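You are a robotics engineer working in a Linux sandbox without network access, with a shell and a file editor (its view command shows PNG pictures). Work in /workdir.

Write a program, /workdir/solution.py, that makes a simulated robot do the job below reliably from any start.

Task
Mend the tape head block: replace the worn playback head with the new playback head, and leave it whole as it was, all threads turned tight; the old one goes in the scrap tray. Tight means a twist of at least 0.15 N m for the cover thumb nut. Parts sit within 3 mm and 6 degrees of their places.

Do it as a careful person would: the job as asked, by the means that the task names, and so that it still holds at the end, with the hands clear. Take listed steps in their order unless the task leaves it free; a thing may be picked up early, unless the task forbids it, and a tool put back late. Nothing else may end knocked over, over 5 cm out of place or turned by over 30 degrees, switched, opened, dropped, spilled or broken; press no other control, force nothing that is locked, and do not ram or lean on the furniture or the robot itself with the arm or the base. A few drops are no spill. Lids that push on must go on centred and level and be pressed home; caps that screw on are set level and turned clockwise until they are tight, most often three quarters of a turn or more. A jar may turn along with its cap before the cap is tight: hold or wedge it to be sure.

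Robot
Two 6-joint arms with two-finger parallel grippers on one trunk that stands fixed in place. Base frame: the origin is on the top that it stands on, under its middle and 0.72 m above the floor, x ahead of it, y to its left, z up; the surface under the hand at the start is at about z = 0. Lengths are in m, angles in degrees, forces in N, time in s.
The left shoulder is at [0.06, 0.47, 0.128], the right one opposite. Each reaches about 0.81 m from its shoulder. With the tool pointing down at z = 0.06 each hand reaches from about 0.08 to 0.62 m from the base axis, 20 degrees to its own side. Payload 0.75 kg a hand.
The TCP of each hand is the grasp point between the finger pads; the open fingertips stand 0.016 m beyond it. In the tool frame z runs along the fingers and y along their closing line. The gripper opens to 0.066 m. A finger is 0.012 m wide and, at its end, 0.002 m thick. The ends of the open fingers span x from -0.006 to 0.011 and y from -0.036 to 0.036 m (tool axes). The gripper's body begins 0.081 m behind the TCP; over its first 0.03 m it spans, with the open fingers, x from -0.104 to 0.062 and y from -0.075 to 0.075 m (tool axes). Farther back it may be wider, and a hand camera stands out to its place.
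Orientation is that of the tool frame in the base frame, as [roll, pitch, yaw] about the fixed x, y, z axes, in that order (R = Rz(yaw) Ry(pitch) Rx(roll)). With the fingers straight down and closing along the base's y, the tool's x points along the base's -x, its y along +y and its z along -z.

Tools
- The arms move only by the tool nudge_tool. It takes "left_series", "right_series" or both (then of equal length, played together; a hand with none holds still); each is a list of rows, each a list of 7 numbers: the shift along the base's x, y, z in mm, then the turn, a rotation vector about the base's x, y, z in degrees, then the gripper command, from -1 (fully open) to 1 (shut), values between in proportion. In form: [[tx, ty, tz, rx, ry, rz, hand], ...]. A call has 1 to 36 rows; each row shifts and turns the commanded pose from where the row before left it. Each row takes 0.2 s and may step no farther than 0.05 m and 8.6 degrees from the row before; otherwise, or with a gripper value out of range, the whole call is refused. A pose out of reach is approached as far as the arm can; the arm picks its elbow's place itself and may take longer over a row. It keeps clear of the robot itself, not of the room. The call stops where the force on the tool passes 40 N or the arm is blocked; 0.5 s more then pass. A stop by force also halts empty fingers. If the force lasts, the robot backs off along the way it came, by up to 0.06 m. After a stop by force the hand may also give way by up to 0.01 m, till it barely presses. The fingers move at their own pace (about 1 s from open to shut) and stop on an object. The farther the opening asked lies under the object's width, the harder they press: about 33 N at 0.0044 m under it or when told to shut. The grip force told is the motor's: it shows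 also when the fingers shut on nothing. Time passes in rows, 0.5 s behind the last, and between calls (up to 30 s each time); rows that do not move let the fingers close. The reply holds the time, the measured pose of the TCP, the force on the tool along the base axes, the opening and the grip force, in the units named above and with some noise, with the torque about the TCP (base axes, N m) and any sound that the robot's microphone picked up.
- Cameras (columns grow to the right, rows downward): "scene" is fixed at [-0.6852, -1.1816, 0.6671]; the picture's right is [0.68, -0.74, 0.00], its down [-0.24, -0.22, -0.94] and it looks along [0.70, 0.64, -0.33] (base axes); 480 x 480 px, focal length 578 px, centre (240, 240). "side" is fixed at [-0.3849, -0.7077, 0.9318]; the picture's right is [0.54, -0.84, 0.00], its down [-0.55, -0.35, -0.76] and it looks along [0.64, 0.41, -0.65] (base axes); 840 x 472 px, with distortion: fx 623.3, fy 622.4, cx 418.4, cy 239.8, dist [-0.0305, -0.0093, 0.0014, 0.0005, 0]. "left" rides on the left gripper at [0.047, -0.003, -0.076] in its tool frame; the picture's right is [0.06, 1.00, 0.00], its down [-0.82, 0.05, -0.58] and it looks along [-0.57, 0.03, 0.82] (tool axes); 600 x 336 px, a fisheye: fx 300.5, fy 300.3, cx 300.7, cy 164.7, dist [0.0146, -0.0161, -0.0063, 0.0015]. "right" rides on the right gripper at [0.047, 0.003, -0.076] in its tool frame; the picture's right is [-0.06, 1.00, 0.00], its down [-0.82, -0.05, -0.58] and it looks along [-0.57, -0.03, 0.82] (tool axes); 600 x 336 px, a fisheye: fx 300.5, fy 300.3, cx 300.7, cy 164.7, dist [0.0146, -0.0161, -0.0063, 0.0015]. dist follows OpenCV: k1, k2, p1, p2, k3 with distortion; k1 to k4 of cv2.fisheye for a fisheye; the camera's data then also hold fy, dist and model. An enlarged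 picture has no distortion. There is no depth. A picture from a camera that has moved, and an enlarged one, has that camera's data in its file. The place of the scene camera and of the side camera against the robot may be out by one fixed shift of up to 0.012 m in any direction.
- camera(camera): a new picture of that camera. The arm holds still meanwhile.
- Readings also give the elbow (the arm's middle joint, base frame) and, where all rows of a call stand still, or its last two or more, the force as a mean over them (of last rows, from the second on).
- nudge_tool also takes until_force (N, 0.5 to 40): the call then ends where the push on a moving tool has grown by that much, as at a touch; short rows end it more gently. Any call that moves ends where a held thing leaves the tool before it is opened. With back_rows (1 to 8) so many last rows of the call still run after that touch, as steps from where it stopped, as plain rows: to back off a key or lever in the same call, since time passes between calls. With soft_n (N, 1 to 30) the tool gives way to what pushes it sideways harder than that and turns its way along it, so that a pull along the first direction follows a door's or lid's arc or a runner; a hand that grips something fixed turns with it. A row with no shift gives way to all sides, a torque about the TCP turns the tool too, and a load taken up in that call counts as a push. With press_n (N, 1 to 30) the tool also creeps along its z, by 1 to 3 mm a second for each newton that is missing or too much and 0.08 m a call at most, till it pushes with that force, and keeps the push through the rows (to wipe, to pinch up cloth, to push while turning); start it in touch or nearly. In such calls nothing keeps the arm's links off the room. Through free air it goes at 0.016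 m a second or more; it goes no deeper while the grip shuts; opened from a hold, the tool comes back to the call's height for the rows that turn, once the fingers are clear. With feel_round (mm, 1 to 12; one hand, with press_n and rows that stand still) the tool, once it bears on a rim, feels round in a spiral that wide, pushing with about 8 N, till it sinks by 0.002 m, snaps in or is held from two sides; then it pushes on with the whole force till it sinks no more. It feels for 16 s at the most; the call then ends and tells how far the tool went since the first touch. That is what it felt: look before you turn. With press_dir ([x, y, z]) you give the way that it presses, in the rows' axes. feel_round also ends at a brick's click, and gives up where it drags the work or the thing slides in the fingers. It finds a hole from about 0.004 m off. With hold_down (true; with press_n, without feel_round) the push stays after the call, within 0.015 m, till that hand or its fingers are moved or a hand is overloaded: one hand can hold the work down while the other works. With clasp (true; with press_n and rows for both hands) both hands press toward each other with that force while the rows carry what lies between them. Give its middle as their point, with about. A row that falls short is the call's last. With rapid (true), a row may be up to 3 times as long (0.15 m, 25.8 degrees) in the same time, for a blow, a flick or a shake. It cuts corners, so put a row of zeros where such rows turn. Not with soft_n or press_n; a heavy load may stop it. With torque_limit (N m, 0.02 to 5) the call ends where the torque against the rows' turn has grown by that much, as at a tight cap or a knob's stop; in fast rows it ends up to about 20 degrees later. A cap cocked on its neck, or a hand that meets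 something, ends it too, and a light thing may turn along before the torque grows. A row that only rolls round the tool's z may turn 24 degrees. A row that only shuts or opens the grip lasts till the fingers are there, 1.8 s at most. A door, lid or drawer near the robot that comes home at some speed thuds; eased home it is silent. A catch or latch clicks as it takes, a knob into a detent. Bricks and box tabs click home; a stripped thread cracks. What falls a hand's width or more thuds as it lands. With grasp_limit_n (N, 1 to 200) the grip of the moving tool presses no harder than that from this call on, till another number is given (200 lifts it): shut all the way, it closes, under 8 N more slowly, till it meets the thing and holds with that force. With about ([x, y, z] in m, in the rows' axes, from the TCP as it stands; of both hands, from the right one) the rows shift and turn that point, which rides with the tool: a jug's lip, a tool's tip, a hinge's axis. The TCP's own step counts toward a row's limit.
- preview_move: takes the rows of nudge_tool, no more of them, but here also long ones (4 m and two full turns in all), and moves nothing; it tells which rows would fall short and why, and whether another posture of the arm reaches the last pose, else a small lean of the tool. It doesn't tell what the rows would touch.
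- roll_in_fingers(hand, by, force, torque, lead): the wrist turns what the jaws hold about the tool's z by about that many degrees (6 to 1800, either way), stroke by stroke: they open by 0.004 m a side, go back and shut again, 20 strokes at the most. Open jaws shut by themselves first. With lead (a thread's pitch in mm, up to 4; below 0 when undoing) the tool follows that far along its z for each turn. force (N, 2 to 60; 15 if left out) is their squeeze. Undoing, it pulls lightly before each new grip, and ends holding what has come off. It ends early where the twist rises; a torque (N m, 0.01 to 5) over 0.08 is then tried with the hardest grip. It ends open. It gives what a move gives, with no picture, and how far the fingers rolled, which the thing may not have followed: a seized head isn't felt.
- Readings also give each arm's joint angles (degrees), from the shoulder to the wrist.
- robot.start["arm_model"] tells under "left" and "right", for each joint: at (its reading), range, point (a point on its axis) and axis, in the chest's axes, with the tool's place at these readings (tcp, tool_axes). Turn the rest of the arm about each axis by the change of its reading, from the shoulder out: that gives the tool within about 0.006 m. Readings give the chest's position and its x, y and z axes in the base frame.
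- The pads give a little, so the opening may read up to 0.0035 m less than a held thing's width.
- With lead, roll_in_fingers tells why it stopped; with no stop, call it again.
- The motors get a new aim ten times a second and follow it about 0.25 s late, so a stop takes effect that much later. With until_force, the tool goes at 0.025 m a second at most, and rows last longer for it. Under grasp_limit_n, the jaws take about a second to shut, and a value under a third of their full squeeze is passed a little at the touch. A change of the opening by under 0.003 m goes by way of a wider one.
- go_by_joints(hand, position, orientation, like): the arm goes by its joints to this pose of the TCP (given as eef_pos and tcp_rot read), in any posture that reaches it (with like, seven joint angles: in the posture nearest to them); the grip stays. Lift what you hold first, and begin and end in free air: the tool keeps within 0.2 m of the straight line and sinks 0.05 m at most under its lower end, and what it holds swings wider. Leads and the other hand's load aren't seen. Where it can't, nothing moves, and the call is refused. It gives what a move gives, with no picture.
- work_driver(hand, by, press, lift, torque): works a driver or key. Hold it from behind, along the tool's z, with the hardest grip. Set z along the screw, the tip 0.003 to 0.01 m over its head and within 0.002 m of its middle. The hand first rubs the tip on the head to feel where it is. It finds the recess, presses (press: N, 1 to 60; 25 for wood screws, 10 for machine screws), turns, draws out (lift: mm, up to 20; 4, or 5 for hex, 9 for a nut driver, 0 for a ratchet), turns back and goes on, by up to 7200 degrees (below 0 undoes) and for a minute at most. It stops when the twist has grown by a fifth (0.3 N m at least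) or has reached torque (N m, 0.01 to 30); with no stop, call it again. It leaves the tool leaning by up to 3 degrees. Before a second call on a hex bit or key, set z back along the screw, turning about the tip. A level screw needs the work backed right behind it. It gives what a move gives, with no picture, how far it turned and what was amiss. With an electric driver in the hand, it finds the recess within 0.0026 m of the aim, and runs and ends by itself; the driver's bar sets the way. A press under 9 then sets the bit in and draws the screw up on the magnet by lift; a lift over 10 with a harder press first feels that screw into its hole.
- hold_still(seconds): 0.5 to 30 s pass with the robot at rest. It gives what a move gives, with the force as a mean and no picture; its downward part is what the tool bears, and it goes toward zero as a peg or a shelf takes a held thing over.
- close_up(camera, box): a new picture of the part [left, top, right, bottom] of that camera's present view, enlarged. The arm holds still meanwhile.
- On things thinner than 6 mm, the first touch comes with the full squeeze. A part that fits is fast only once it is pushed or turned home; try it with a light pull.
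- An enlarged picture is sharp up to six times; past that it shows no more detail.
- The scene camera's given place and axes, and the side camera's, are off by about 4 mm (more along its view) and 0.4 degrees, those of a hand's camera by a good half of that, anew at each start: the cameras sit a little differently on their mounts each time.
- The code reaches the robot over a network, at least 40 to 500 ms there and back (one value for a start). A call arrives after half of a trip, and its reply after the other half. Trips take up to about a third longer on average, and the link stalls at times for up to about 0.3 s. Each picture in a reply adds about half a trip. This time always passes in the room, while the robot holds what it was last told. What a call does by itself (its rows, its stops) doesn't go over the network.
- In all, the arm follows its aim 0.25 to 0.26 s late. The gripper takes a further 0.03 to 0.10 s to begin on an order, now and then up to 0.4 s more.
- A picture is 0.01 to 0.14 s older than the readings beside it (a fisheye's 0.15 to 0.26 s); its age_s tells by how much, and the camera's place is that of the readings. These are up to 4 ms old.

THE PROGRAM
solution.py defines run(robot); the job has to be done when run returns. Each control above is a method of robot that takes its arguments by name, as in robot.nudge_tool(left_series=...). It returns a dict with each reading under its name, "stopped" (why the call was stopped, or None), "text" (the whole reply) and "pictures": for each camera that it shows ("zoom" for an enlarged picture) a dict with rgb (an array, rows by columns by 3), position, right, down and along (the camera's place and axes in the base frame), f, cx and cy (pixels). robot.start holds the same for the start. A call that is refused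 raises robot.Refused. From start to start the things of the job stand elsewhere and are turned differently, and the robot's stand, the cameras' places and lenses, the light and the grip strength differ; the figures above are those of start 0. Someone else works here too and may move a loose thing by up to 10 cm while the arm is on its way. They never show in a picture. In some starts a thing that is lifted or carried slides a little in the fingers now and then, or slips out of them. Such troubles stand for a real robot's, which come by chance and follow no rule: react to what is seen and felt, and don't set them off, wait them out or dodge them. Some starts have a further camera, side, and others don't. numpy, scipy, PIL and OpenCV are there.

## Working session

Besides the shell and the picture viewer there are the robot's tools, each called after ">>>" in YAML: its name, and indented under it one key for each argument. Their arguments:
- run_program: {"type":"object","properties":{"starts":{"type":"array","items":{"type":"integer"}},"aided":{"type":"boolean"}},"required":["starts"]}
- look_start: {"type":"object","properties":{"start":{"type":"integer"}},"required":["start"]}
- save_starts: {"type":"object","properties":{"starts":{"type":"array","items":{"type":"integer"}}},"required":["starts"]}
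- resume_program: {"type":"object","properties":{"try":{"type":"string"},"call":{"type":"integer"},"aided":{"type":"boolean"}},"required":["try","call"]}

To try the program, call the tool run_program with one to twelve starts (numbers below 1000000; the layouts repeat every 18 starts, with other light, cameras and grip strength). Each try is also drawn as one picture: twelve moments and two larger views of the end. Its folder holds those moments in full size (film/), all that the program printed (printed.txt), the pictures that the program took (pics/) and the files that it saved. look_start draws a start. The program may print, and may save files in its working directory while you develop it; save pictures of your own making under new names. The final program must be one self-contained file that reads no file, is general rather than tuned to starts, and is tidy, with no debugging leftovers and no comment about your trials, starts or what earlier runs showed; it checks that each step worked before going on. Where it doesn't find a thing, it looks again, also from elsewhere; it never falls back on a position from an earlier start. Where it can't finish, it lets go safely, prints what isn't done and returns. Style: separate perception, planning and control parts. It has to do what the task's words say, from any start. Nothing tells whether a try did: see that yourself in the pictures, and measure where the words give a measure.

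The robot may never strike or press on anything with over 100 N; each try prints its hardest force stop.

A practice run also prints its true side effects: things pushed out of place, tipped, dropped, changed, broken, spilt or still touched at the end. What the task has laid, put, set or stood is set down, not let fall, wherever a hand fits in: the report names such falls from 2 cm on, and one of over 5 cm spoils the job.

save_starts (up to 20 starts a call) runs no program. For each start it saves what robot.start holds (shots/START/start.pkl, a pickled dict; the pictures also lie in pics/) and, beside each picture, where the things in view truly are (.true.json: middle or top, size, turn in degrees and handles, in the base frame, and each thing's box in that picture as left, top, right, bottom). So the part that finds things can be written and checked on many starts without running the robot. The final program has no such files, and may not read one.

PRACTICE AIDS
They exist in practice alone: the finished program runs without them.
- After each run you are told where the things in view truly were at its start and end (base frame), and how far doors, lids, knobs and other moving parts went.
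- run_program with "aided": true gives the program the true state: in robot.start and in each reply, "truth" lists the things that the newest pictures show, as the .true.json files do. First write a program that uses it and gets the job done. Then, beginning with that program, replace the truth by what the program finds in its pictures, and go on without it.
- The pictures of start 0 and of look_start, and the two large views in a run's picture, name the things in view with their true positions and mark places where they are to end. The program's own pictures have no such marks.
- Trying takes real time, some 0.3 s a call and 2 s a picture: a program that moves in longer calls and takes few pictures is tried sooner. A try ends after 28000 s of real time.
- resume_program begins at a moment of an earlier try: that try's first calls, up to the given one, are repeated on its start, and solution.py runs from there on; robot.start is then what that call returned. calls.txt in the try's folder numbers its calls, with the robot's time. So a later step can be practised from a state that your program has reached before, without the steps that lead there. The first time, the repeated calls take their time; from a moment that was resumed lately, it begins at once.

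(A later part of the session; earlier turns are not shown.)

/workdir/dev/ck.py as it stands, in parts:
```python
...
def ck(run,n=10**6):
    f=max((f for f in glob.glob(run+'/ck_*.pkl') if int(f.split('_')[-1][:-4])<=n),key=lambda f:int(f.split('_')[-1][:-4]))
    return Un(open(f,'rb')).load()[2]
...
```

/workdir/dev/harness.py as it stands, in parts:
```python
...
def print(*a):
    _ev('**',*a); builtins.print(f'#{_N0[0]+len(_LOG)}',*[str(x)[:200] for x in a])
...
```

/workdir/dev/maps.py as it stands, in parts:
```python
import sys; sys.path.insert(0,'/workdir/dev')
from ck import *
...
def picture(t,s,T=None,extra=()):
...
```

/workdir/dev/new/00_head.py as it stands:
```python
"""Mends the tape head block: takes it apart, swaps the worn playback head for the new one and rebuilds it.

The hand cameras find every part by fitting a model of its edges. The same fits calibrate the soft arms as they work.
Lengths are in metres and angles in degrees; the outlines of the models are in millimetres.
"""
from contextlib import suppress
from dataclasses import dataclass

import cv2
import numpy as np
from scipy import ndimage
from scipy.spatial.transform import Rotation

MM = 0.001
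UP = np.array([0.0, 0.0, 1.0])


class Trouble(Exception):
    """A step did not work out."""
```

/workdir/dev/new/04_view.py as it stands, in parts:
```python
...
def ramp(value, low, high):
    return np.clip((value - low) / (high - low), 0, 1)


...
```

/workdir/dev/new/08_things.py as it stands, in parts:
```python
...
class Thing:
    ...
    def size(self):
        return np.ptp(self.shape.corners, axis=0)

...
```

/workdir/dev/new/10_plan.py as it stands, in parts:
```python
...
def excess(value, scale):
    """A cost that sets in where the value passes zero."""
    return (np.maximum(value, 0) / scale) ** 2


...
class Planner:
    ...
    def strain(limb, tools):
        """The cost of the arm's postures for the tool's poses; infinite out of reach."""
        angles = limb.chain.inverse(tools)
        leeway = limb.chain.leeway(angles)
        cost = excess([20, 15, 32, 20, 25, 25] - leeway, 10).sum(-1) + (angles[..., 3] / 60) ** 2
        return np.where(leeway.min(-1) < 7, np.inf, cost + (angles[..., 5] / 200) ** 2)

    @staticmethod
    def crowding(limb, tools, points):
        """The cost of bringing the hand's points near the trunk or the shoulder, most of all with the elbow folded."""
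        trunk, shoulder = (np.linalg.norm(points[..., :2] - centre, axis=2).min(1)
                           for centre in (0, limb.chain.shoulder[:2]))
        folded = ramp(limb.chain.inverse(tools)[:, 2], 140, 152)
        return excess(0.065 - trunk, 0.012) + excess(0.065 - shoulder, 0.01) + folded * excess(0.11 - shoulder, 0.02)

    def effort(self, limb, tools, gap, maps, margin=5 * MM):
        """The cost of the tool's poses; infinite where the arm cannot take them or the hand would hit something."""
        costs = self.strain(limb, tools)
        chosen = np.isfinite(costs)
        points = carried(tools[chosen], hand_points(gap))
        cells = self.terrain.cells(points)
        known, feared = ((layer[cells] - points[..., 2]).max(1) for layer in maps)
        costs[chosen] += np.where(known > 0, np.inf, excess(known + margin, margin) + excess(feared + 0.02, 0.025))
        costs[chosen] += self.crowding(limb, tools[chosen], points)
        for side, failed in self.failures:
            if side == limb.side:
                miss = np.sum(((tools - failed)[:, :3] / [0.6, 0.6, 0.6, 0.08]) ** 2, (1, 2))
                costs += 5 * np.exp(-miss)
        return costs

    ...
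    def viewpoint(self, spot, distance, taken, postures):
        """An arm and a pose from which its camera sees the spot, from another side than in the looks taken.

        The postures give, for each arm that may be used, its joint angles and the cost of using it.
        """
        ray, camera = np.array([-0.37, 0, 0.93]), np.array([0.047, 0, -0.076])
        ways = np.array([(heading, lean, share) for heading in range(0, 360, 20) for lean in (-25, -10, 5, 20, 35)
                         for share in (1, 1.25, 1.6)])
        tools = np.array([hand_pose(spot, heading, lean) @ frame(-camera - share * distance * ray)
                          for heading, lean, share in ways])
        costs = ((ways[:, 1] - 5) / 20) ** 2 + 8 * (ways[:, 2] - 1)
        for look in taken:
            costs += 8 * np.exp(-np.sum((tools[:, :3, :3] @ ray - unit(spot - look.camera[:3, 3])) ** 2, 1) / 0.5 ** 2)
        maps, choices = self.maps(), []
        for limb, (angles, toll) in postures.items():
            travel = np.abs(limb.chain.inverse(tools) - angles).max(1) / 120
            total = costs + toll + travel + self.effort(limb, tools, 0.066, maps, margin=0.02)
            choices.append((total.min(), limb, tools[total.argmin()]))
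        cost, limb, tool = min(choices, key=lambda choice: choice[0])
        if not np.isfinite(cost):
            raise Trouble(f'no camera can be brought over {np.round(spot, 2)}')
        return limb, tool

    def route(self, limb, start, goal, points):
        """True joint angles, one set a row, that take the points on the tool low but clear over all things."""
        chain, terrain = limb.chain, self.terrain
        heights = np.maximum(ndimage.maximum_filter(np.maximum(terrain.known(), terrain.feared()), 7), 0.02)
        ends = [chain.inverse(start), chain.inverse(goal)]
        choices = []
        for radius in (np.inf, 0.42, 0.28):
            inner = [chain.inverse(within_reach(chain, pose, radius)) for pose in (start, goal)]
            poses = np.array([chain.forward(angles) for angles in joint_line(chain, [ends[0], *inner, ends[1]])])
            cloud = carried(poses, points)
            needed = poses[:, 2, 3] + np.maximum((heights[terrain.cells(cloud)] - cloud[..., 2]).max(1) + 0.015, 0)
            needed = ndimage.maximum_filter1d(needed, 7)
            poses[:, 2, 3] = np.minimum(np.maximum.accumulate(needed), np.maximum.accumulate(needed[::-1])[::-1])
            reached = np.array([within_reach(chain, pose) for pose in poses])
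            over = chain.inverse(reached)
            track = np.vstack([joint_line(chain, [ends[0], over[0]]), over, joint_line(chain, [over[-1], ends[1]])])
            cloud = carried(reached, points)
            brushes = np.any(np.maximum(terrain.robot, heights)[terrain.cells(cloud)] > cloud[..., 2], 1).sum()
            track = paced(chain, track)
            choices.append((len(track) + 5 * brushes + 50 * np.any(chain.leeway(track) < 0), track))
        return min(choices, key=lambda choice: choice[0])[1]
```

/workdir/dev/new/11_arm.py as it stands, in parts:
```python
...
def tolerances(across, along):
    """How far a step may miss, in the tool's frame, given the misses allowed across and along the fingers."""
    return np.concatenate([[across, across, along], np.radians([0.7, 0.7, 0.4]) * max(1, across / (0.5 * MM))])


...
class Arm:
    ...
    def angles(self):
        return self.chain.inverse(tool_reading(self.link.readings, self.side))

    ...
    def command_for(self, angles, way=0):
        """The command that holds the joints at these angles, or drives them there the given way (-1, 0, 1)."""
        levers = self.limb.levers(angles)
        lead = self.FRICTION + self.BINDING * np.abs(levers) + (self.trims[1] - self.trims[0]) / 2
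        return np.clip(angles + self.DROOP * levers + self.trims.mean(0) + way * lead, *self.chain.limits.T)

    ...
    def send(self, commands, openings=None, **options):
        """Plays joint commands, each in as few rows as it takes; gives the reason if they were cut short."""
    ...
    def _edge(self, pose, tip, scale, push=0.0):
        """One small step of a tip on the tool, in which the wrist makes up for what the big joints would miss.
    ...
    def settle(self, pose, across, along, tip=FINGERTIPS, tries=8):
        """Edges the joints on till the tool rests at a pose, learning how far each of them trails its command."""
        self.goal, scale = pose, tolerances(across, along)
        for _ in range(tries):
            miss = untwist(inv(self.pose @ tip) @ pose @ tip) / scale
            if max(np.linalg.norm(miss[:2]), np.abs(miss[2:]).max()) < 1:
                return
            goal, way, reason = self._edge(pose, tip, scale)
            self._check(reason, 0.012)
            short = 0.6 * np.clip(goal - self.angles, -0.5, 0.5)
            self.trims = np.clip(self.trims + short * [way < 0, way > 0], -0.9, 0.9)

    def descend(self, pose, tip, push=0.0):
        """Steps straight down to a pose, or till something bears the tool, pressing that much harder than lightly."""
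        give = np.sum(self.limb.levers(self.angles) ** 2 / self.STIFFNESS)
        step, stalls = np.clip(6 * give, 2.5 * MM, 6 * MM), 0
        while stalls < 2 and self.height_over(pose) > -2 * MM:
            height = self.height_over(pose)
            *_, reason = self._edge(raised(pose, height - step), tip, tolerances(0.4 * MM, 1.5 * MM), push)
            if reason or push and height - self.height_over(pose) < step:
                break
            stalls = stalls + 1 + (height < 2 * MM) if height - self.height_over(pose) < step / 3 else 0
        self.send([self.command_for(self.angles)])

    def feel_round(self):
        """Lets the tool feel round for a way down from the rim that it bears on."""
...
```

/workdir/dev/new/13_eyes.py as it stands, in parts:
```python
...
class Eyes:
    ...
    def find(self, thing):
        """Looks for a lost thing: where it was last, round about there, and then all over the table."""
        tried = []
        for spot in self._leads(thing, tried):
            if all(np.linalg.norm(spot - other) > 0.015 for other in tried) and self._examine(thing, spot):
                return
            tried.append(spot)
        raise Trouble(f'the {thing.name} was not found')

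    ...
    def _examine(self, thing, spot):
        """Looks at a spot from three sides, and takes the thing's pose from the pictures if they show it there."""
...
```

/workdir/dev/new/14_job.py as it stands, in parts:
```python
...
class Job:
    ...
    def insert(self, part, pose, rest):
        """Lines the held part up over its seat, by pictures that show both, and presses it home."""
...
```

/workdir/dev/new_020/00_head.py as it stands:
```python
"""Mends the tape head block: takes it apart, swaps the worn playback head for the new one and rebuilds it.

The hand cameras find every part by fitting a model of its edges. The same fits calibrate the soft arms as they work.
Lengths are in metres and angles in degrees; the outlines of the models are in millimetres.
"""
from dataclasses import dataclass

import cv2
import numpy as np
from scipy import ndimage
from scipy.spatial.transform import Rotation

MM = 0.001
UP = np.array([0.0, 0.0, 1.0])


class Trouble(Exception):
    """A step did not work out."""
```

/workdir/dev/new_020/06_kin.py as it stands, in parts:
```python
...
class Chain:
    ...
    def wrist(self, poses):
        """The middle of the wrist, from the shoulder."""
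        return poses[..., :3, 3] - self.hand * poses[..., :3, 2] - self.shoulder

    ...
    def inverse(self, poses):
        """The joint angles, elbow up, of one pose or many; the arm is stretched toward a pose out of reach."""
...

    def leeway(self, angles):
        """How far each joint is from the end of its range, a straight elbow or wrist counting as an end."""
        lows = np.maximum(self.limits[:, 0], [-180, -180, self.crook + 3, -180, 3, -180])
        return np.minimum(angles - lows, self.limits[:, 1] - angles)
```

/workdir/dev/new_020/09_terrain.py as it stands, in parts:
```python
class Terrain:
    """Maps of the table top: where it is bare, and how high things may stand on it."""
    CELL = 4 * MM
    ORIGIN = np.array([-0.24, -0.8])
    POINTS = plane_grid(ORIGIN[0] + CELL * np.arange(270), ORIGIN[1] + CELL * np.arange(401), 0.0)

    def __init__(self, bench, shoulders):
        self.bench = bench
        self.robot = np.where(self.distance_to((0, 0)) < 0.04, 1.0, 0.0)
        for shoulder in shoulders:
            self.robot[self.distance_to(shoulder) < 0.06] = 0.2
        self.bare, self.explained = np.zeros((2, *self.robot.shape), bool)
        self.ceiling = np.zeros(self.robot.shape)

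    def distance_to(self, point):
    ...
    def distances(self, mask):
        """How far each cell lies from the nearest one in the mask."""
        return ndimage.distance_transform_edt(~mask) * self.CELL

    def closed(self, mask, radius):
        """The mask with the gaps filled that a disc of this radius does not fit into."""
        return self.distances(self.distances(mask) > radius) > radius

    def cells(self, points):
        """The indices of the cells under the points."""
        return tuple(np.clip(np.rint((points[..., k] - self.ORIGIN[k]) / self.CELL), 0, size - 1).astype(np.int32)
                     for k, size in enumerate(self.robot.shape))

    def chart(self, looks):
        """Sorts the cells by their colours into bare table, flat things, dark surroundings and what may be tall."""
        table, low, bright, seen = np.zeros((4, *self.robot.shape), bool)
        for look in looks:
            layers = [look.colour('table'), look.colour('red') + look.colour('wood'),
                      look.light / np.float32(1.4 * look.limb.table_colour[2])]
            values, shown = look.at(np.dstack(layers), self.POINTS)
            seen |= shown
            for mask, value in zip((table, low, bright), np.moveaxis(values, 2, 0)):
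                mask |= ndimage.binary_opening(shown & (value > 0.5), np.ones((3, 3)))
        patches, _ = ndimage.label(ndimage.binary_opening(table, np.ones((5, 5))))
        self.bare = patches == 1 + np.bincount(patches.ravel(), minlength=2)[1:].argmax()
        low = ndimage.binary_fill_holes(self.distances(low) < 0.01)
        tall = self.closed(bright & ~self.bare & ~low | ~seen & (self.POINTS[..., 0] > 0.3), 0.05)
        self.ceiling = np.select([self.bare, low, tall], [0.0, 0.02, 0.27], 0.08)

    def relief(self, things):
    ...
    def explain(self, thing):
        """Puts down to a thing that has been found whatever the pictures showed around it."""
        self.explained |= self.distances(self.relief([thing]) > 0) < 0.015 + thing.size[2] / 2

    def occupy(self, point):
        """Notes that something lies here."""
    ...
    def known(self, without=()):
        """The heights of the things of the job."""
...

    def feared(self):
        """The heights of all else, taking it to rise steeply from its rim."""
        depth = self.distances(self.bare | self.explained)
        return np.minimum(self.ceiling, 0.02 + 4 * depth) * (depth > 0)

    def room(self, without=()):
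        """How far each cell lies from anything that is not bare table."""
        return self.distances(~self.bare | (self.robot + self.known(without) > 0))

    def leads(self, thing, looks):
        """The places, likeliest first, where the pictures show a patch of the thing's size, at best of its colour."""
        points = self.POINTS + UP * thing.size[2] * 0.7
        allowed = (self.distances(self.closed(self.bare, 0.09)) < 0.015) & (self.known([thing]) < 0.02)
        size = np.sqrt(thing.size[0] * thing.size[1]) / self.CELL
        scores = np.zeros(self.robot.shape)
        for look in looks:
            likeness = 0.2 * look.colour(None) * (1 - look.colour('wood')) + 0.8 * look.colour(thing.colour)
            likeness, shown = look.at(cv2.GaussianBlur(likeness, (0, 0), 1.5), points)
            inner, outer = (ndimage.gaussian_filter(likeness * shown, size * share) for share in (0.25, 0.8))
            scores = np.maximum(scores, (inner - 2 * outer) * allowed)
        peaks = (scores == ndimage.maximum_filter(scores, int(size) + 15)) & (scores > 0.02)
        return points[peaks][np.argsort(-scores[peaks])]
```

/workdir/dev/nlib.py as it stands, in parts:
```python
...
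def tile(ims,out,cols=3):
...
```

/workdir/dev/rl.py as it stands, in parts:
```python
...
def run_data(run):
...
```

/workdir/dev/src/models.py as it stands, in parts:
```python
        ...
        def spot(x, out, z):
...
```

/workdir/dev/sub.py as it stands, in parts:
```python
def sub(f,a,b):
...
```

```bash
cd /workdir; cp -r dev/new dev/new_024; cat dev/sub.py; grep -n "def ramp" -A3 dev/new/*.py; cat > /tmp/e.py <<'E'
import sys; sys.path.insert(0,'/workdir/dev')
from sub import sub
sub('06_kin.py','''    def leeway(self''','''    def forearm(self, poses):
        """Points along the middle of the forearm for each of many poses."""
        waist, lean = np.radians(self.inverse(poses)[:, :2] + [0, self.crook]).T
        elbow = np.column_stack([np.sin(lean) * np.cos(waist), np.sin(lean) * np.sin(waist), np.cos(lean)])
        return self.shoulder + np.linspace(self.upper * elbow, self.wrist(poses), 9, axis=1)

    def leeway(self''')
sub('09_terrain.py','''    CELL = 4 * MM
''','''    CELL = 4 * MM
    TALL = 0.27  # the height allowed for a bright thing that is not known
''')
sub('09_terrain.py','''        self.ceiling = np.zeros(self.robot.shape)
''','''        self.ceiling, self.to_wall = np.zeros(self.robot.shape), np.ones(self.robot.shape)
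''')
sub('09_terrain.py','''[0.0, 0.02, 0.27], 0.08)
''','''[0.0, 0.02, self.TALL], 0.08)
        self._find_walls()

    def _find_walls(self):
        """Takes each broad patch that may be tall for a wall."""
        walls = ~self.closed((self.ceiling < self.TALL) | self.explained, 0.035)
        self.to_wall = self.distances(walls) - self.distances(~walls)

    def clearance(self, points):
        """How far the points lie from the walls; below zero inside them."""
        return np.maximum(self.to_wall[self.cells(points)], points[..., 2] - self.TALL)
''')
sub('09_terrain.py','''thing.size[2] / 2
''','''thing.size[2] / 2
        self._find_walls()
''')
sub('09_terrain.py','''(inner - 2 * outer) * allowed)''','''(inner - 2 * outer) * allowed * ramp(self.to_wall, -0.02, 0.05))''')
E
python /tmp/e.py; cat dev/nlib.py | head -20; cat > dev/maps2.py <<'E'
import sys; sys.path.insert(0,'/workdir/dev')
from maps import *
ims=[]
for run in sys.argv[1:]:
    fs=sorted(int(f.split('_')[-1][:-4]) for f in glob.glob(f'runs/{run}/ck_*.pkl')); job=ck('runs/'+run,fs[1]); s=int(run.split('start')[1])
    L,_,_=run_data('runs/'+run); T={}
    for i in sorted(L)[:40]:
        for x in L[i][2].get('truth') or []: T.setdefault(x['name'],x)
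    t=job.terrain; t._find_walls(); leads=t.leads(job.bench.new,job.eyes.outlook)[:3]
    im=picture(t,s,T,leads); w=(np.abs(t.to_wall)<0.005)[::-1,::-1]; im[w]=(255,0,255); ims.append(im)
    h=np.array(T['playback head']['centre']); print(run,'head to wall',t.to_wall[t.cells(h)],[(round(np.linalg.norm((p-h)[:2]),2),round(t.to_wall[t.cells(p)],3)) for p in leads])
tile(ims,'/tmp/a.png',4)
E
python dev/maps2.py 020_start0 020_start13 020_start17 024_start1 024_start3 024_start9 024_start11
```

```text
def sub(f,a,b):
    f='/workdir/dev/new/'+f if '/' not in f else f
    s=open(f).read(); assert s.count(a)==1,(f,a,s.count(a)); open(f,'w').write(s.replace(a,b))
dev/new/04_view.py:10:def ramp(value, low, high):
dev/new/04_view.py-11-    return np.clip((value - low) / (high - low), 0, 1)
dev/new/04_view.py-12-
dev/new/04_view.py-13-
import json, glob, pickle, os, sys, time
from PIL import Image
_here=os.path.dirname(os.path.abspath(__file__))
for _n in sorted(glob.glob(_here+'/new/*.py')):
    exec(compile(open(_n).read(), _n,'exec'))
np.set_printoptions(precision=2, suppress=True, linewidth=200)
STARTS=[0,1,3,7,8,9,10,11,13,15,16,17]
def load(s): return pickle.load(open(f'/workdir/runs/015_start{s}/shots.pkl','rb'))
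def truths(D):
    T={}
    for sh in [D['start']]+D['shots']:
        for t in sh['truth'] or []: T.setdefault(t['name'],t)
    return T
def yaw_of(p): return float(np.degrees(np.arctan2(p[1,0],p[0,0])))
def rgb_of(v): return np.clip(v.tone**2-8,0,255).astype(np.uint8)
def draw(view, items, scale=1.5, img=None):
    im=cv2.resize(rgb_of(view) if img is None else img,None,fx=scale,fy=scale,interpolation=cv2.INTER_CUBIC)
    for it in items:
        shape,pose,col=it[:3]
        t=Trace(view,shape,pose,it[3] if len(it)>3 else ())
020_start0 head to wall 0.3481838594765702 [(np.float64(0.02), np.float64(0.352)), (np.float64(0.14), np.float64(0.484)), (np.float64(0.25), np.float64(0.316))]
020_start13 head to wall 0.24 [(np.float64(0.01), np.float64(0.244)), (np.float64(0.52), np.float64(0.422)), (np.float64(0.5), np.float64(0.453))]
020_start17 head to wall 0.092 [(np.float64(0.01), np.float64(0.084)), (np.float64(0.44), np.float64(0.509)), (np.float64(0.31), np.float64(0.391))]
024_start1 head to wall 0.3853517873320429 [(np.float64(0.0), np.float64(0.386)), (np.float64(0.26), np.float64(0.497)), (np.float64(0.57), np.float64(0.501))]
024_start3 head to wall 0.14400000000000002 [(np.float64(0.02), np.float64(0.16)), (np.float64(0.44), np.float64(0.331)), (np.float64(0.43), np.float64(0.473))]
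024_start9 head to wall 0.269874044694928 [(np.float64(0.03), np.float64(0.294)), (np.float64(0.54), np.float64(0.084)), (np.float64(0.39), np.float64(0.528))]
024_start11 head to wall 0.23765521244020718 [(np.float64(0.01), np.float64(0.25)), (np.float64(0.42), np.float64(-0.004)), (np.float64(0.18), np.float64(0.188))]
```

View /tmp/a.png

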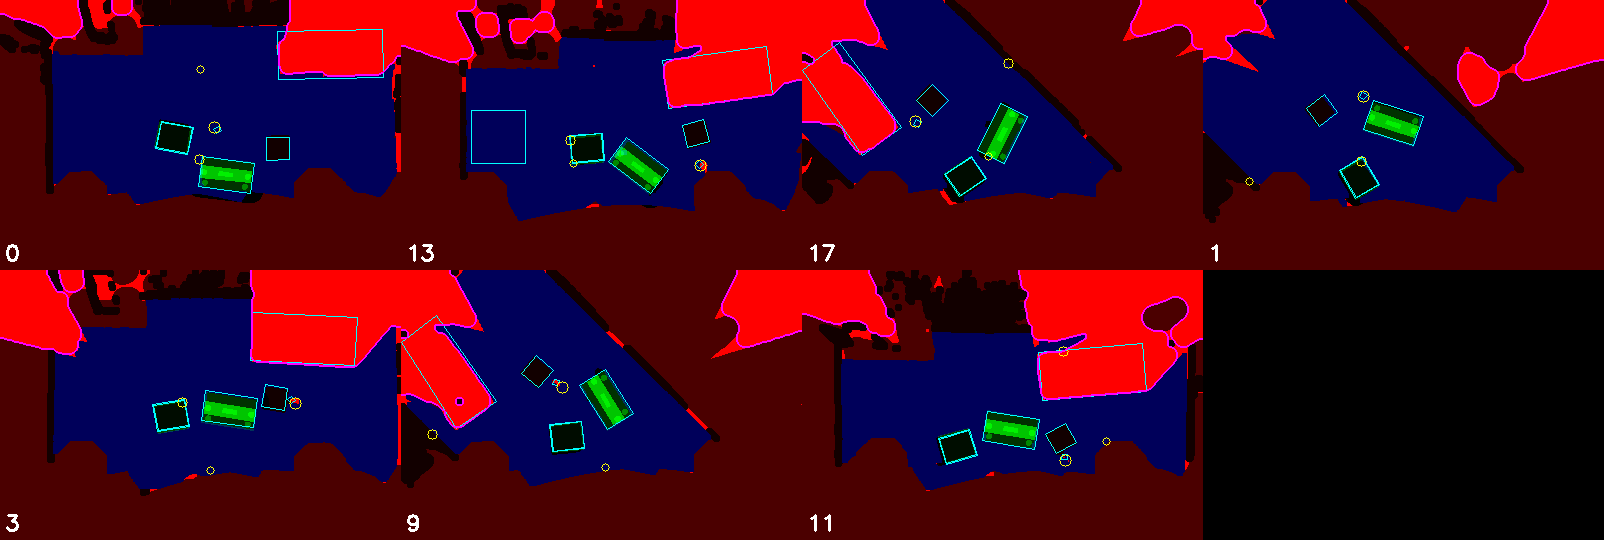

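```bash
cd /workdir; cat > /tmp/e.py <<'E'
import sys; sys.path.insert(0,'/workdir/dev')
from sub import sub
sub('09_terrain.py','''        walls = ~self.closed((self.ceiling < self.TALL) | self.explained, 0.035)
''','''        tall = ndimage.binary_fill_holes(self.ceiling >= self.TALL) & ~self.explained
        walls = tall & (self.distances(self.distances(~tall) > 0.035) < 0.055)
''')
sub('09_terrain.py','ramp(self.to_wall, -0.02, 0.05)','ramp(self.to_wall, 0.01, 0.05)')
sub('09_terrain.py','''        return np.minimum(self.ceiling, 0.02 + 4 * depth) * (depth > 0)
''','''        return np.minimum(self.ceiling, 0.02 + 4 * depth) * (depth > 0)

    def skyline(self):
        """The heights that a moving hand has to stay above."""
        heights = np.maximum.reduce([self.known(), self.feared(), self.TALL * (self.to_wall < 0.015)])
        return np.maximum(ndimage.maximum_filter(heights, 7), 0.02)
''')
sub('10_plan.py','''        heights = np.maximum(ndimage.maximum_filter(np.maximum(terrain.known(), terrain.feared()), 7), 0.02)
''','''        heights = terrain.skyline()
''')
sub('10_plan.py','''        costs[chosen] += self.crowding(limb, tools[chosen], points)
''','''        costs[chosen] += self.crowding(limb, tools[chosen], points) + self.walls(limb, tools[chosen], points, margin)
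''')
sub('10_plan.py','''    def effort(self''','''    def walls(self, limb, tools, points, margin):
        """The cost of bringing the hand's points or the forearm near a wall."""
        hand, forearm = (self.terrain.clearance(cloud).min(1) for cloud in (points, limb.chain.forearm(tools)))
        gap = np.minimum(hand, forearm - 0.04) - 2 * margin
        return np.where(gap < -0.02, np.inf, excess(0.035 - gap, 0.015))

    def effort(self''')
sub('10_plan.py','''        cost = excess([20, 15, 32, 20, 25, 25] - leeway, 10).sum(-1) + (angles[..., 3] / 60) ** 2
        return np.where(leeway.min(-1) < 7, np.inf, cost + (angles[..., 5] / 200) ** 2)
''','''        cost = excess([20, 15, 32, 20, 25, 25] - leeway, 10).sum(-1) + excess(75 - angles[..., 2], 20)
        return np.where(leeway.min(-1) < 7, np.inf, cost + (angles[..., 3] / 60) ** 2 + (angles[..., 5] / 200) ** 2)
''')
sub('10_plan.py','''raise Trouble(f'no camera can''','''raise OutOfSight(f'no camera can''')
sub('00_head.py','''    """A step did not work out."""
''','''    """A step did not work out."""


class OutOfSight(Trouble):
    """No camera can be brought to a spot."""
''')
sub('13_eyes.py','''            if all(np.linalg.norm(spot - other) > 0.015 for other in tried) and self._examine(thing, spot):
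                return
''','''            with suppress(OutOfSight):
                if all(np.linalg.norm(spot - other) > 0.015 for other in tried) and self._examine(thing, spot):
                    return
''')
sub('11_arm.py','''            short = 0.6 * np.clip(goal - self.angles, -0.5, 0.5)
            self.trims = np.clip(self.trims + short * [way < 0, way > 0], -0.9, 0.9)
''','''            short = 0.45 * np.clip(goal - self.angles, -0.5, 0.5)
            self.trims = np.clip(self.trims + short * [way < 0, way > 0], -0.6, 0.6)
''')
sub('11_arm.py','''        self.goal, scale = pose, tolerances(across, along)
''','''        stretch = 1 / np.sin(np.radians(min(self.angles[2], 90))) ** 2
        self.goal, scale = pose, tolerances(across, along * stretch)
''')
sub('11_arm.py','''        step, stalls = np.clip(6 * give, 2.5 * MM, 6 * MM), 0
''','''        step, stalls, way = np.clip(6 * give, 2.5 * MM, 6 * MM), 0, 0
''')
sub('11_arm.py','''            *_, reason = self._edge(''','''            _, way, reason = self._edge(''')
sub('11_arm.py','''        self.send([self.command_for(self.angles)])

    def feel''','''        self.send([self.command_for(self.angles, way / 2)])

    def feel''')
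E
python /tmp/e.py; dev/build.sh dev; awk 'length>120' dev/new/*.py
```

```text
2226 lines
```

>>> run_program:
  starts: [11,15,16,14,10,7,8,17]
  aided: true

```text
start 11: the program ran to its end; ended at 1359 s after 560 calls; force stops 0; side effects: none; picture: runs/027_start11/film.png
truly, at the start (base frame, m): head block plate middle [0.197, -0.034, 0.037], turned -99.0 degrees; tape guide middle [0.168, 0.051, 0.032], turned -99.0 degrees; tape guide middle [0.144, -0.107, 0.032], turned -99.0 degrees; hum shield middle [0.19, -0.082, 0.037], turned -99.0 degrees; head cover middle [0.197, -0.034, 0.067], turned -99.0 degrees; erase head middle [0.204, 0.013, 0.035], turned -99.0 degrees; record head middle [0.197, -0.034, 0.035], turned -99.0 degrees; playback head middle [0.09, -0.249, 0.011], turned -4.0 degrees; cover thumb nut middle [0.21, 0.053, 0.069], turned -99.0 degrees; cover thumb nut middle [0.184, -0.121, 0.069], turned -99.0 degrees; worn playback head middle [0.19, -0.082, 0.035], turned -99.0 degrees; scrap top [0.13, 0.179, 0.004], turned -73.0 degrees; head block leaflet middle [0.431, -0.36, 0.133], turned -85.0 degrees; spare head board middle [0.164, -0.234, 0.009], turned -60.0 degrees; scrap tray middle [0.13, 0.179, 0.011], turned -73.0 degrees
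truly, at the end (base frame, m): head block plate middle [0.197, -0.034, 0.037], turned -99.0 degrees; tape guide middle [0.168, 0.051, 0.032], turned -99.0 degrees; tape guide middle [0.144, -0.107, 0.032], turned -99.0 degrees; hum shield middle [0.19, -0.081, 0.037], turned -99.0 degrees; head cover middle [0.197, -0.033, 0.067], turned -98.0 degrees; erase head middle [0.204, 0.013, 0.035], turned -99.0 degrees; record head middle [0.197, -0.034, 0.035], turned -99.0 degrees; playback head middle [0.19, -0.081, 0.035], turned -99.0 degrees; cover thumb nut middle [0.21, 0.053, 0.069], turned -156.0 degrees; cover thumb nut middle [0.184, -0.121, 0.069], turned -51.0 degrees; worn playback head middle [0.133, 0.177, 0.02], turned 17.0 degrees; scrap top [0.131, 0.179, 0.004], turned -73.0 degrees; head block leaflet middle [0.431, -0.36, 0.133], turned -85.0 degrees; spare head board middle [0.164, -0.234, 0.009], turned -60.0 degrees; scrap tray middle [0.131, 0.179, 0.011], turned -73.0 degrees
#221 Could not fit the new head yet: a pose was out of reach.
#355 Could not fit the cover yet: the cover has slipped out of the fingers.
#470 The first nut is tight: 0.31 N m.
#481 Could not tighten the second nut yet: stopped in row 6 (right hand): the held thing left the tool; the commanded pose is now the measured one.
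#559 The second nut is tight: 0.26 N m.
#559 The head block is mended.

start 15: the program ran to its end; ended at 1165 s after 529 calls; force stops 0; side effects: none; picture: runs/027_start15/film.png
truly, at the start (base frame, m): head block plate middle [0.193, -0.057, 0.037], turned -106.0 degrees; tape guide middle [0.176, 0.031, 0.032], turned -106.0 degrees; tape guide middle [0.131, -0.123, 0.032], turned -106.0 degrees; hum shield middle [0.18, -0.103, 0.037], turned -106.0 degrees; head cover middle [0.193, -0.057, 0.067], turned -106.0 degrees; erase head middle [0.206, -0.011, 0.035], turned -106.0 degrees; record head middle [0.193, -0.057, 0.035], turned -106.0 degrees; playback head middle [0.36, -0.146, 0.016], turned 159.0 degrees; cover thumb nut middle [0.218, 0.027, 0.069], turned -106.0 degrees; cover thumb nut middle [0.168, -0.142, 0.069], turned -106.0 degrees; worn playback head middle [0.18, -0.103, 0.035], turned -106.0 degrees; scrap top [0.212, 0.181, 0.004], turned -92.0 degrees; scrap tray middle [0.212, 0.181, 0.011], turned -92.0 degrees; spare head board middle [0.248, -0.261, 0.009], turned -116.0 degrees; head block leaflet middle [0.476, -0.407, 0.133], turned -81.0 degrees
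truly, at the end (base frame, m): head block plate middle [0.193, -0.057, 0.037], turned -106.0 degrees; tape guide middle [0.176, 0.031, 0.032], turned -106.0 degrees; tape guide middle [0.131, -0.123, 0.032], turned -106.0 degrees; hum shield middle [0.18, -0.103, 0.037], turned -106.0 degrees; head cover middle [0.193, -0.057, 0.067], turned -106.0 degrees; erase head middle [0.206, -0.011, 0.035], turned -106.0 degrees; record head middle [0.193, -0.057, 0.035], turned -106.0 degrees; playback head middle [0.36, -0.146, 0.016], turned 159.0 degrees; cover thumb nut middle [0.218, 0.027, 0.069], turned -106.0 degrees; cover thumb nut middle [0.168, -0.142, 0.069], turned -106.0 degrees; worn playback head middle [0.18, -0.103, 0.035], turned -106.0 degrees; scrap top [0.212, 0.181, 0.004], turned -92.0 degrees; head block leaflet middle [0.476, -0.407, 0.133], turned -81.0 degrees; spare head board middle [0.248, -0.261, 0.009], turned -116.0 degrees; scrap tray middle [0.212, 0.181, 0.011], turned -92.0 degrees
#66 Could not find the head block yet: the head block was not found.
#132 Could not find the head block yet: the head block was not found.
#194 Could not find the head block yet: the head block was not found.
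#260 Could not find the head block yet: the head block was not found.
#326 Could not find the head block yet: the head block was not found.
#392 Could not find the head block yet: the head block was not found.
#462 Could not find the head block yet: the head block was not found.
#528 Could not find the head block yet: the head block was not found.
#528 Not done: find the head block; find the scrap tray; find the new head; take off the first nut; take off the second nut; take off the cover; take off the hum shield; put the worn head in the scrap tray

start 16: the program ran to its end; ended at 1473 s after 593 calls; force stops 0; side effects: none; picture: runs/027_start16/film.png
truly, at the start (base frame, m): head block plate middle [0.256, 0.013, 0.037], turned -85.0 degrees; tape guide middle [0.208, 0.089, 0.032], turned -85.0 degrees; tape guide middle [0.222, -0.07, 0.032], turned -85.0 degrees; hum shield middle [0.26, -0.035, 0.037], turned -85.0 degrees; head cover middle [0.256, 0.013, 0.067], turned -85.0 degrees; erase head middle [0.252, 0.061, 0.035], turned -85.0 degrees; record head middle [0.256, 0.013, 0.035], turned -85.0 degrees; playback head middle [0.343, -0.194, 0.011], turned 96.0 degrees; cover thumb nut middle [0.248, 0.1, 0.069], turned -85.0 degrees; cover thumb nut middle [0.263, -0.075, 0.069], turned -85.0 degrees; worn playback head middle [0.26, -0.035, 0.035], turned -85.0 degrees; scrap top [0.307, 0.207, 0.004], turned -85.0 degrees; scrap tray middle [0.307, 0.207, 0.011], turned -85.0 degrees; spare head board middle [0.268, -0.183, 0.009], turned -86.0 degrees; head block leaflet middle [0.605, -0.402, 0.133], turned -86.0 degrees
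truly, at the end (base frame, m): head block plate middle [0.255, 0.013, 0.037], turned -85.0 degrees; tape guide middle [0.208, 0.089, 0.032], turned -85.0 degrees; tape guide middle [0.221, -0.07, 0.032], turned -85.0 degrees; hum shield middle [0.26, -0.035, 0.037], turned -85.0 degrees; head cover middle [0.256, 0.013, 0.067], turned -85.0 degrees; erase head middle [0.251, 0.06, 0.035], turned -85.0 degrees; record head middle [0.255, 0.013, 0.035], turned -85.0 degrees; playback head middle [0.259, -0.035, 0.035], turned -86.0 degrees; cover thumb nut middle [0.248, 0.1, 0.069], turned -65.0 degrees; cover thumb nut middle [0.263, -0.075, 0.069], turned 9.0 degrees; worn playback head middle [0.308, 0.206, 0.02], turned -145.0 degrees; scrap top [0.307, 0.207, 0.004], turned -85.0 degrees; scrap tray middle [0.307, 0.207, 0.011], turned -85.0 degrees; head block leaflet middle [0.605, -0.402, 0.133], turned -86.0 degrees; spare head board middle [0.268, -0.183, 0.009], turned -86.0 degrees
#510 The first nut is tight: 0.28 N m.
#592 The second nut is tight: 0.37 N m.
#592 The head block is mended.

start 14: the program ran to its end; ended at 1389 s after 569 calls; force stops 0; side effects: none; picture: runs/027_start14/film.png
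truly, at the start (base frame, m): head block plate middle [0.118, -0.163, 0.037], turned -86.0 degrees; tape guide middle [0.071, -0.087, 0.032], turned -86.0 degrees; tape guide middle [0.083, -0.246, 0.032], turned -86.0 degrees; hum shield middle [0.122, -0.211, 0.037], turned -86.0 degrees; head cover middle [0.118, -0.163, 0.067], turned -86.0 degrees; erase head middle [0.115, -0.116, 0.035], turned -86.0 degrees; record head middle [0.118, -0.163, 0.035], turned -86.0 degrees; playback head middle [0.311, -0.268, 0.016], turned 69.0 degrees; cover thumb nut middle [0.112, -0.076, 0.069], turned -86.0 degrees; cover thumb nut middle [0.125, -0.251, 0.069], turned -86.0 degrees; scrap top [0.293, 0.001, 0.004], turned 97.0 degrees; spare head board middle [0.231, -0.36, 0.009], turned -112.0 degrees; head block leaflet middle [0.499, -0.578, 0.133], turned -88.0 degrees; scrap tray middle [0.293, 0.001, 0.011], turned 97.0 degrees
truly, at the end (base frame, m): head block plate middle [0.118, -0.163, 0.037], turned -86.0 degrees; tape guide middle [0.071, -0.087, 0.032], turned -86.0 degrees; tape guide middle [0.083, -0.246, 0.032], turned -86.0 degrees; hum shield middle [0.122, -0.211, 0.037], turned -86.0 degrees; head cover middle [0.118, -0.163, 0.067], turned -86.0 degrees; erase head middle [0.115, -0.116, 0.035], turned -86.0 degrees; record head middle [0.118, -0.163, 0.035], turned -86.0 degrees; playback head middle [0.311, -0.268, 0.016], turned 69.0 degrees; cover thumb nut middle [0.112, -0.076, 0.069], turned -86.0 degrees; cover thumb nut middle [0.125, -0.251, 0.069], turned -86.0 degrees; scrap top [0.293, 0.001, 0.004], turned 97.0 degrees; spare head board middle [0.231, -0.36, 0.009], turned -112.0 degrees; head block leaflet middle [0.499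, -0.578, 0.133], turned -88.0 degrees
#77 Could not find the head block yet: the head block was not found.
#146 Could not find the head block yet: the head block was not found.
#218 Could not find the head block yet: the head block was not found.
#290 Could not find the head block yet: the head block was not found.
#358 Could not find the head block yet: the head block was not found.
#427 Could not find the head block yet: the head block was not found.
#496 Could not find the head block yet: the head block was not found.
#568 Could not find the head block yet: the head block was not found.
#568 Not done: find the head block; find the scrap tray; find the new head; take off the first nut; take off the second nut; take off the cover; take off the hum shield; put the worn head in the scrap tray

start 10: the program ran to its end; ended at 1502 s after 582 calls; force stops 0; side effects: none; picture: runs/027_start10/film.png
truly, at the start (base frame, m): head block plate middle [0.132, 0.027, 0.037], turned -95.0 degrees; tape guide middle [0.098, 0.11, 0.032], turned -95.0 degrees; tape guide middle [0.085, -0.05, 0.032], turned -95.0 degrees; hum shield middle [0.128, -0.021, 0.037], turned -95.0 degrees; head cover middle [0.132, 0.027, 0.067], turned -95.0 degrees; erase head middle [0.136, 0.074, 0.035], turned -95.0 degrees; record head middle [0.132, 0.027, 0.035], turned -95.0 degrees; playback head middle [0.349, 0.122, 0.016], turned -166.0 degrees; cover thumb nut middle [0.14, 0.114, 0.069], turned -95.0 degrees; cover thumb nut middle [0.125, -0.061, 0.069], turned -95.0 degrees; scrap top [0.275, 0.22, 0.004], turned -90.0 degrees; scrap tray middle [0.275, 0.22, 0.011], turned -90.0 degrees; spare head board middle [0.315, -0.202, 0.009], turned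 -71.0 degrees; head block leaflet middle [0.548, -0.417, 0.133], turned -78.0 degrees
truly, at the end (base frame, m): head block plate middle [0.132, 0.026, 0.037], turned -95.0 degrees; tape guide middle [0.098, 0.11, 0.032], turned -95.0 degrees; tape guide middle [0.085, -0.05, 0.032], turned -95.0 degrees; hum shield middle [0.128, -0.021, 0.037], turned -95.0 degrees; head cover middle [0.133, 0.026, 0.067], turned -95.0 degrees; erase head middle [0.136, 0.074, 0.035], turned -95.0 degrees; record head middle [0.132, 0.026, 0.035], turned -95.0 degrees; playback head middle [0.128, -0.022, 0.035], turned -95.0 degrees; cover thumb nut middle [0.14, 0.114, 0.069], turned -82.0 degrees; cover thumb nut middle [0.125, -0.061, 0.069], turned -3.0 degrees; worn playback head middle [0.276, 0.221, 0.02], turned -150.0 degrees; scrap top [0.275, 0.22, 0.004], turned -90.0 degrees; head block leaflet middle [0.548, -0.417, 0.133], turned -78.0 degrees; scrap tray middle [0.275, 0.22, 0.011], turned -90.0 degrees; spare head board middle [0.315, -0.202, 0.009], turned -71.0 degrees
truly, parts that move: brown carton left wall turns from 90 (shut) to 0 (open) degrees: 2 at the start, 2 to 2 on the way, 2 at the end; brown carton back bottom flap turns from 90 (shut) to 0 (open) degrees: 0 at the start, 0 to 0 on the way, 0 at the end; brown carton front bottom flap turns from 90 (shut) to 0 (open) degrees: 0 at the start, 0 to 0 on the way, 0 at the end; brown carton left bottom flap turns from 90 (shut) to 0 (open) degrees: 0 at the start, 0 to 0 on the way, 0 at the end
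#45 Could not find the new head yet: a pose was out of reach.
#51 Could not find the new head yet: a pose was out of reach.
#60 Could not find the new head yet: a pose was out of reach.
#508 The first nut is tight: 0.31 N m.
#581 The second nut is tight: 0.27 N m.
#581 The head block is mended.

start 7: the program ran to its end; ended at 1020 s after 436 calls; force stops 0; side effects: none; picture: runs/027_start7/film.png
truly, at the start (base frame, m): head block plate middle [0.353, -0.142, 0.037], turned -42.0 degrees; tape guide middle [0.266, -0.119, 0.032], turned -42.0 degrees; tape guide middle [0.384, -0.226, 0.032], turned -42.0 degrees; hum shield middle [0.388, -0.174, 0.037], turned -42.0 degrees; head cover middle [0.353, -0.142, 0.067], turned -42.0 degrees; erase head middle [0.317, -0.11, 0.035], turned -42.0 degrees; record head middle [0.353, -0.142, 0.035], turned -42.0 degrees; playback head middle [0.347, -0.313, 0.025], turned 35.0 degrees; cover thumb nut middle [0.287, -0.083, 0.069], turned -42.0 degrees; cover thumb nut middle [0.418, -0.201, 0.069], turned -42.0 degrees; worn playback head middle [0.388, -0.174, 0.035], turned -42.0 degrees; scrap top [0.269, 0.081, 0.004], turned -98.0 degrees; scrap tray middle [0.269, 0.081, 0.011], turned -98.0 degrees; spare head board middle [0.311, -0.335, 0.009], turned -106.0 degrees; head block leaflet middle [0.549, -0.517, 0.133], turned -90.0 degrees
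truly, at the end (base frame, m): head block plate middle [0.353, -0.142, 0.037], turned -42.0 degrees; tape guide middle [0.266, -0.12, 0.032], turned -42.0 degrees; tape guide middle [0.385, -0.226, 0.032], turned -42.0 degrees; hum shield middle [0.388, -0.174, 0.037], turned -42.0 degrees; head cover middle [0.353, -0.142, 0.067], turned -42.0 degrees; erase head middle [0.317, -0.11, 0.035], turned -42.0 degrees; record head middle [0.353, -0.142, 0.035], turned -42.0 degrees; playback head middle [0.388, -0.174, 0.035], turned -42.0 degrees; cover thumb nut middle [0.287, -0.084, 0.069], turned -15.0 degrees; cover thumb nut middle [0.418, -0.201, 0.069], turned 50.0 degrees; worn playback head middle [0.239, 0.067, 0.015], turned 83.0 degrees; scrap top [0.269, 0.081, 0.004], turned -98.0 degrees; spare head board middle [0.311, -0.335, 0.009], turned -106.0 degrees; head block leaflet middle [0.549, -0.517, 0.133], turned -90.0 degrees
#367 The first nut is tight: 0.31 N m.
#435 The second nut is tight: 0.27 N m.
#435 The head block is mended.

start 8: the program ran to its end; ended at 1378 s after 585 calls; force stops 0; side effects: none; picture: runs/027_start8/film.png
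truly, at the start (base frame, m): head block plate middle [0.152, -0.078, 0.037], turned -89.0 degrees; tape guide middle [0.11, 0.001, 0.032], turned -89.0 degrees; tape guide middle [0.113, -0.159, 0.032], turned -89.0 degrees; hum shield middle [0.153, -0.126, 0.037], turned -89.0 degrees; head cover middle [0.152, -0.078, 0.067], turned -89.0 degrees; erase head middle [0.151, -0.03, 0.035], turned -89.0 degrees; record head middle [0.152, -0.078, 0.035], turned -89.0 degrees; playback head middle [0.277, -0.108, 0.016], turned -128.0 degrees; cover thumb nut middle [0.151, 0.01, 0.069], turned -89.0 degrees; cover thumb nut middle [0.154, -0.166, 0.069], turned -89.0 degrees; worn playback head middle [0.153, -0.126, 0.035], turned -89.0 degrees; scrap top [0.207, 0.132, 0.004], turned -104.0 degrees; scrap tray middle [0.207, 0.132, 0.011], turned -104.0 degrees; head block leaflet middle [0.485, -0.406, 0.133], turned -104.0 degrees; spare head board middle [0.169, -0.298, 0.009], turned -118.0 degrees
truly, at the end (base frame, m): head block plate middle [0.152, -0.078, 0.037], turned -89.0 degrees; tape guide middle [0.11, 0.001, 0.032], turned -89.0 degrees; tape guide middle [0.113, -0.159, 0.032], turned -89.0 degrees; hum shield middle [0.154, -0.126, 0.037], turned -89.0 degrees; head cover middle [0.153, -0.077, 0.067], turned -89.0 degrees; erase head middle [0.151, -0.03, 0.035], turned -89.0 degrees; record head middle [0.152, -0.078, 0.035], turned -89.0 degrees; playback head middle [0.153, -0.126, 0.035], turned -89.0 degrees; cover thumb nut middle [0.151, 0.01, 0.069], turned -40.0 degrees; cover thumb nut middle [0.154, -0.166, 0.069], turned 38.0 degrees; worn playback head middle [0.208, 0.134, 0.02], turned -14.0 degrees; scrap top [0.207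, 0.132, 0.004], turned -104.0 degrees; head block leaflet middle [0.485, -0.406, 0.133], turned -104.0 degrees; spare head board middle [0.169, -0.298, 0.009], turned -118.0 degrees
#167 Could not take off the cover yet: stopped in row 11 (right hand): the held thing left the tool; the commanded pose is now the measured one.
#181 Could not take off the cover yet: the cover is not where it was.
#272 Could not fit the new head yet: the new head is not where it was.
#506 The first nut is tight: 0.30 N m.
#584 The second nut is tight: 0.32 N m.
#584 The head block is mended.

start 17: the program ran to its end; ended at 1170 s after 492 calls; force stops 0; side effects: none; picture: runs/027_start17/film.png
truly, at the start (base frame, m): head block plate middle [0.304, 0.001, 0.037], turned -26.0 degrees; tape guide middle [0.214, -0.001, 0.032], turned -26.0 degrees; tape guide middle [0.357, -0.072, 0.032], turned -26.0 degrees; hum shield middle [0.347, -0.021, 0.037], turned -26.0 degrees; head cover middle [0.304, 0.001, 0.067], turned -26.0 degrees; erase head middle [0.261, 0.022, 0.035], turned -26.0 degrees; record head middle [0.304, 0.001, 0.035], turned -26.0 degrees; playback head middle [0.344, 0.34, 0.016], turned -23.0 degrees; cover thumb nut middle [0.225, 0.04, 0.069], turned -26.0 degrees; cover thumb nut middle [0.382, -0.039, 0.069], turned -26.0 degrees; spare head board middle [0.437, 0.279, 0.009], turned 45.0 degrees; scrap tray middle [0.132, 0.147, 0.011], turned 124.0 degrees
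truly, at the end (base frame, m): head block plate middle [0.304, 0.0, 0.037], turned -27.0 degrees; tape guide middle [0.214, -0.001, 0.032], turned -26.0 degrees; tape guide middle [0.357, -0.073, 0.032], turned -26.0 degrees; hum shield middle [0.346, -0.021, 0.037], turned -26.0 degrees; head cover middle [0.304, -0.001, 0.067], turned -27.0 degrees; erase head middle [0.261, 0.021, 0.035], turned -27.0 degrees; record head middle [0.304, 0.0, 0.035], turned -27.0 degrees; playback head middle [0.347, -0.022, 0.037], turned -27.0 degrees; cover thumb nut middle [0.225, 0.039, 0.069], turned 61.0 degrees; cover thumb nut middle [0.382, -0.04, 0.069], turned 34.0 degrees; worn playback head middle [0.134, 0.146, 0.02], turned -176.0 degrees; scrap top [0.132, 0.147, 0.004], turned 124.0 degrees; head block leaflet middle [0.441, 0.607, 0.133], turned 36.0 degrees; spare head board middle [0.437, 0.279, 0.009], turned 45.0 degrees
truly, parts that move: brown carton back wall turns from 90 (shut) to 0 (open) degrees: 178 at the start, 178 to 178 on the way, 178 at the end; brown carton back bottom flap turns from 90 (shut) to 0 (open) degrees: 0 at the start, 0 to 0 on the way, 0 at the end
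#424 The first nut is tight: 0.28 N m.
#491 The second nut is tight: 0.27 N m.
#491 The head block is mended.
```

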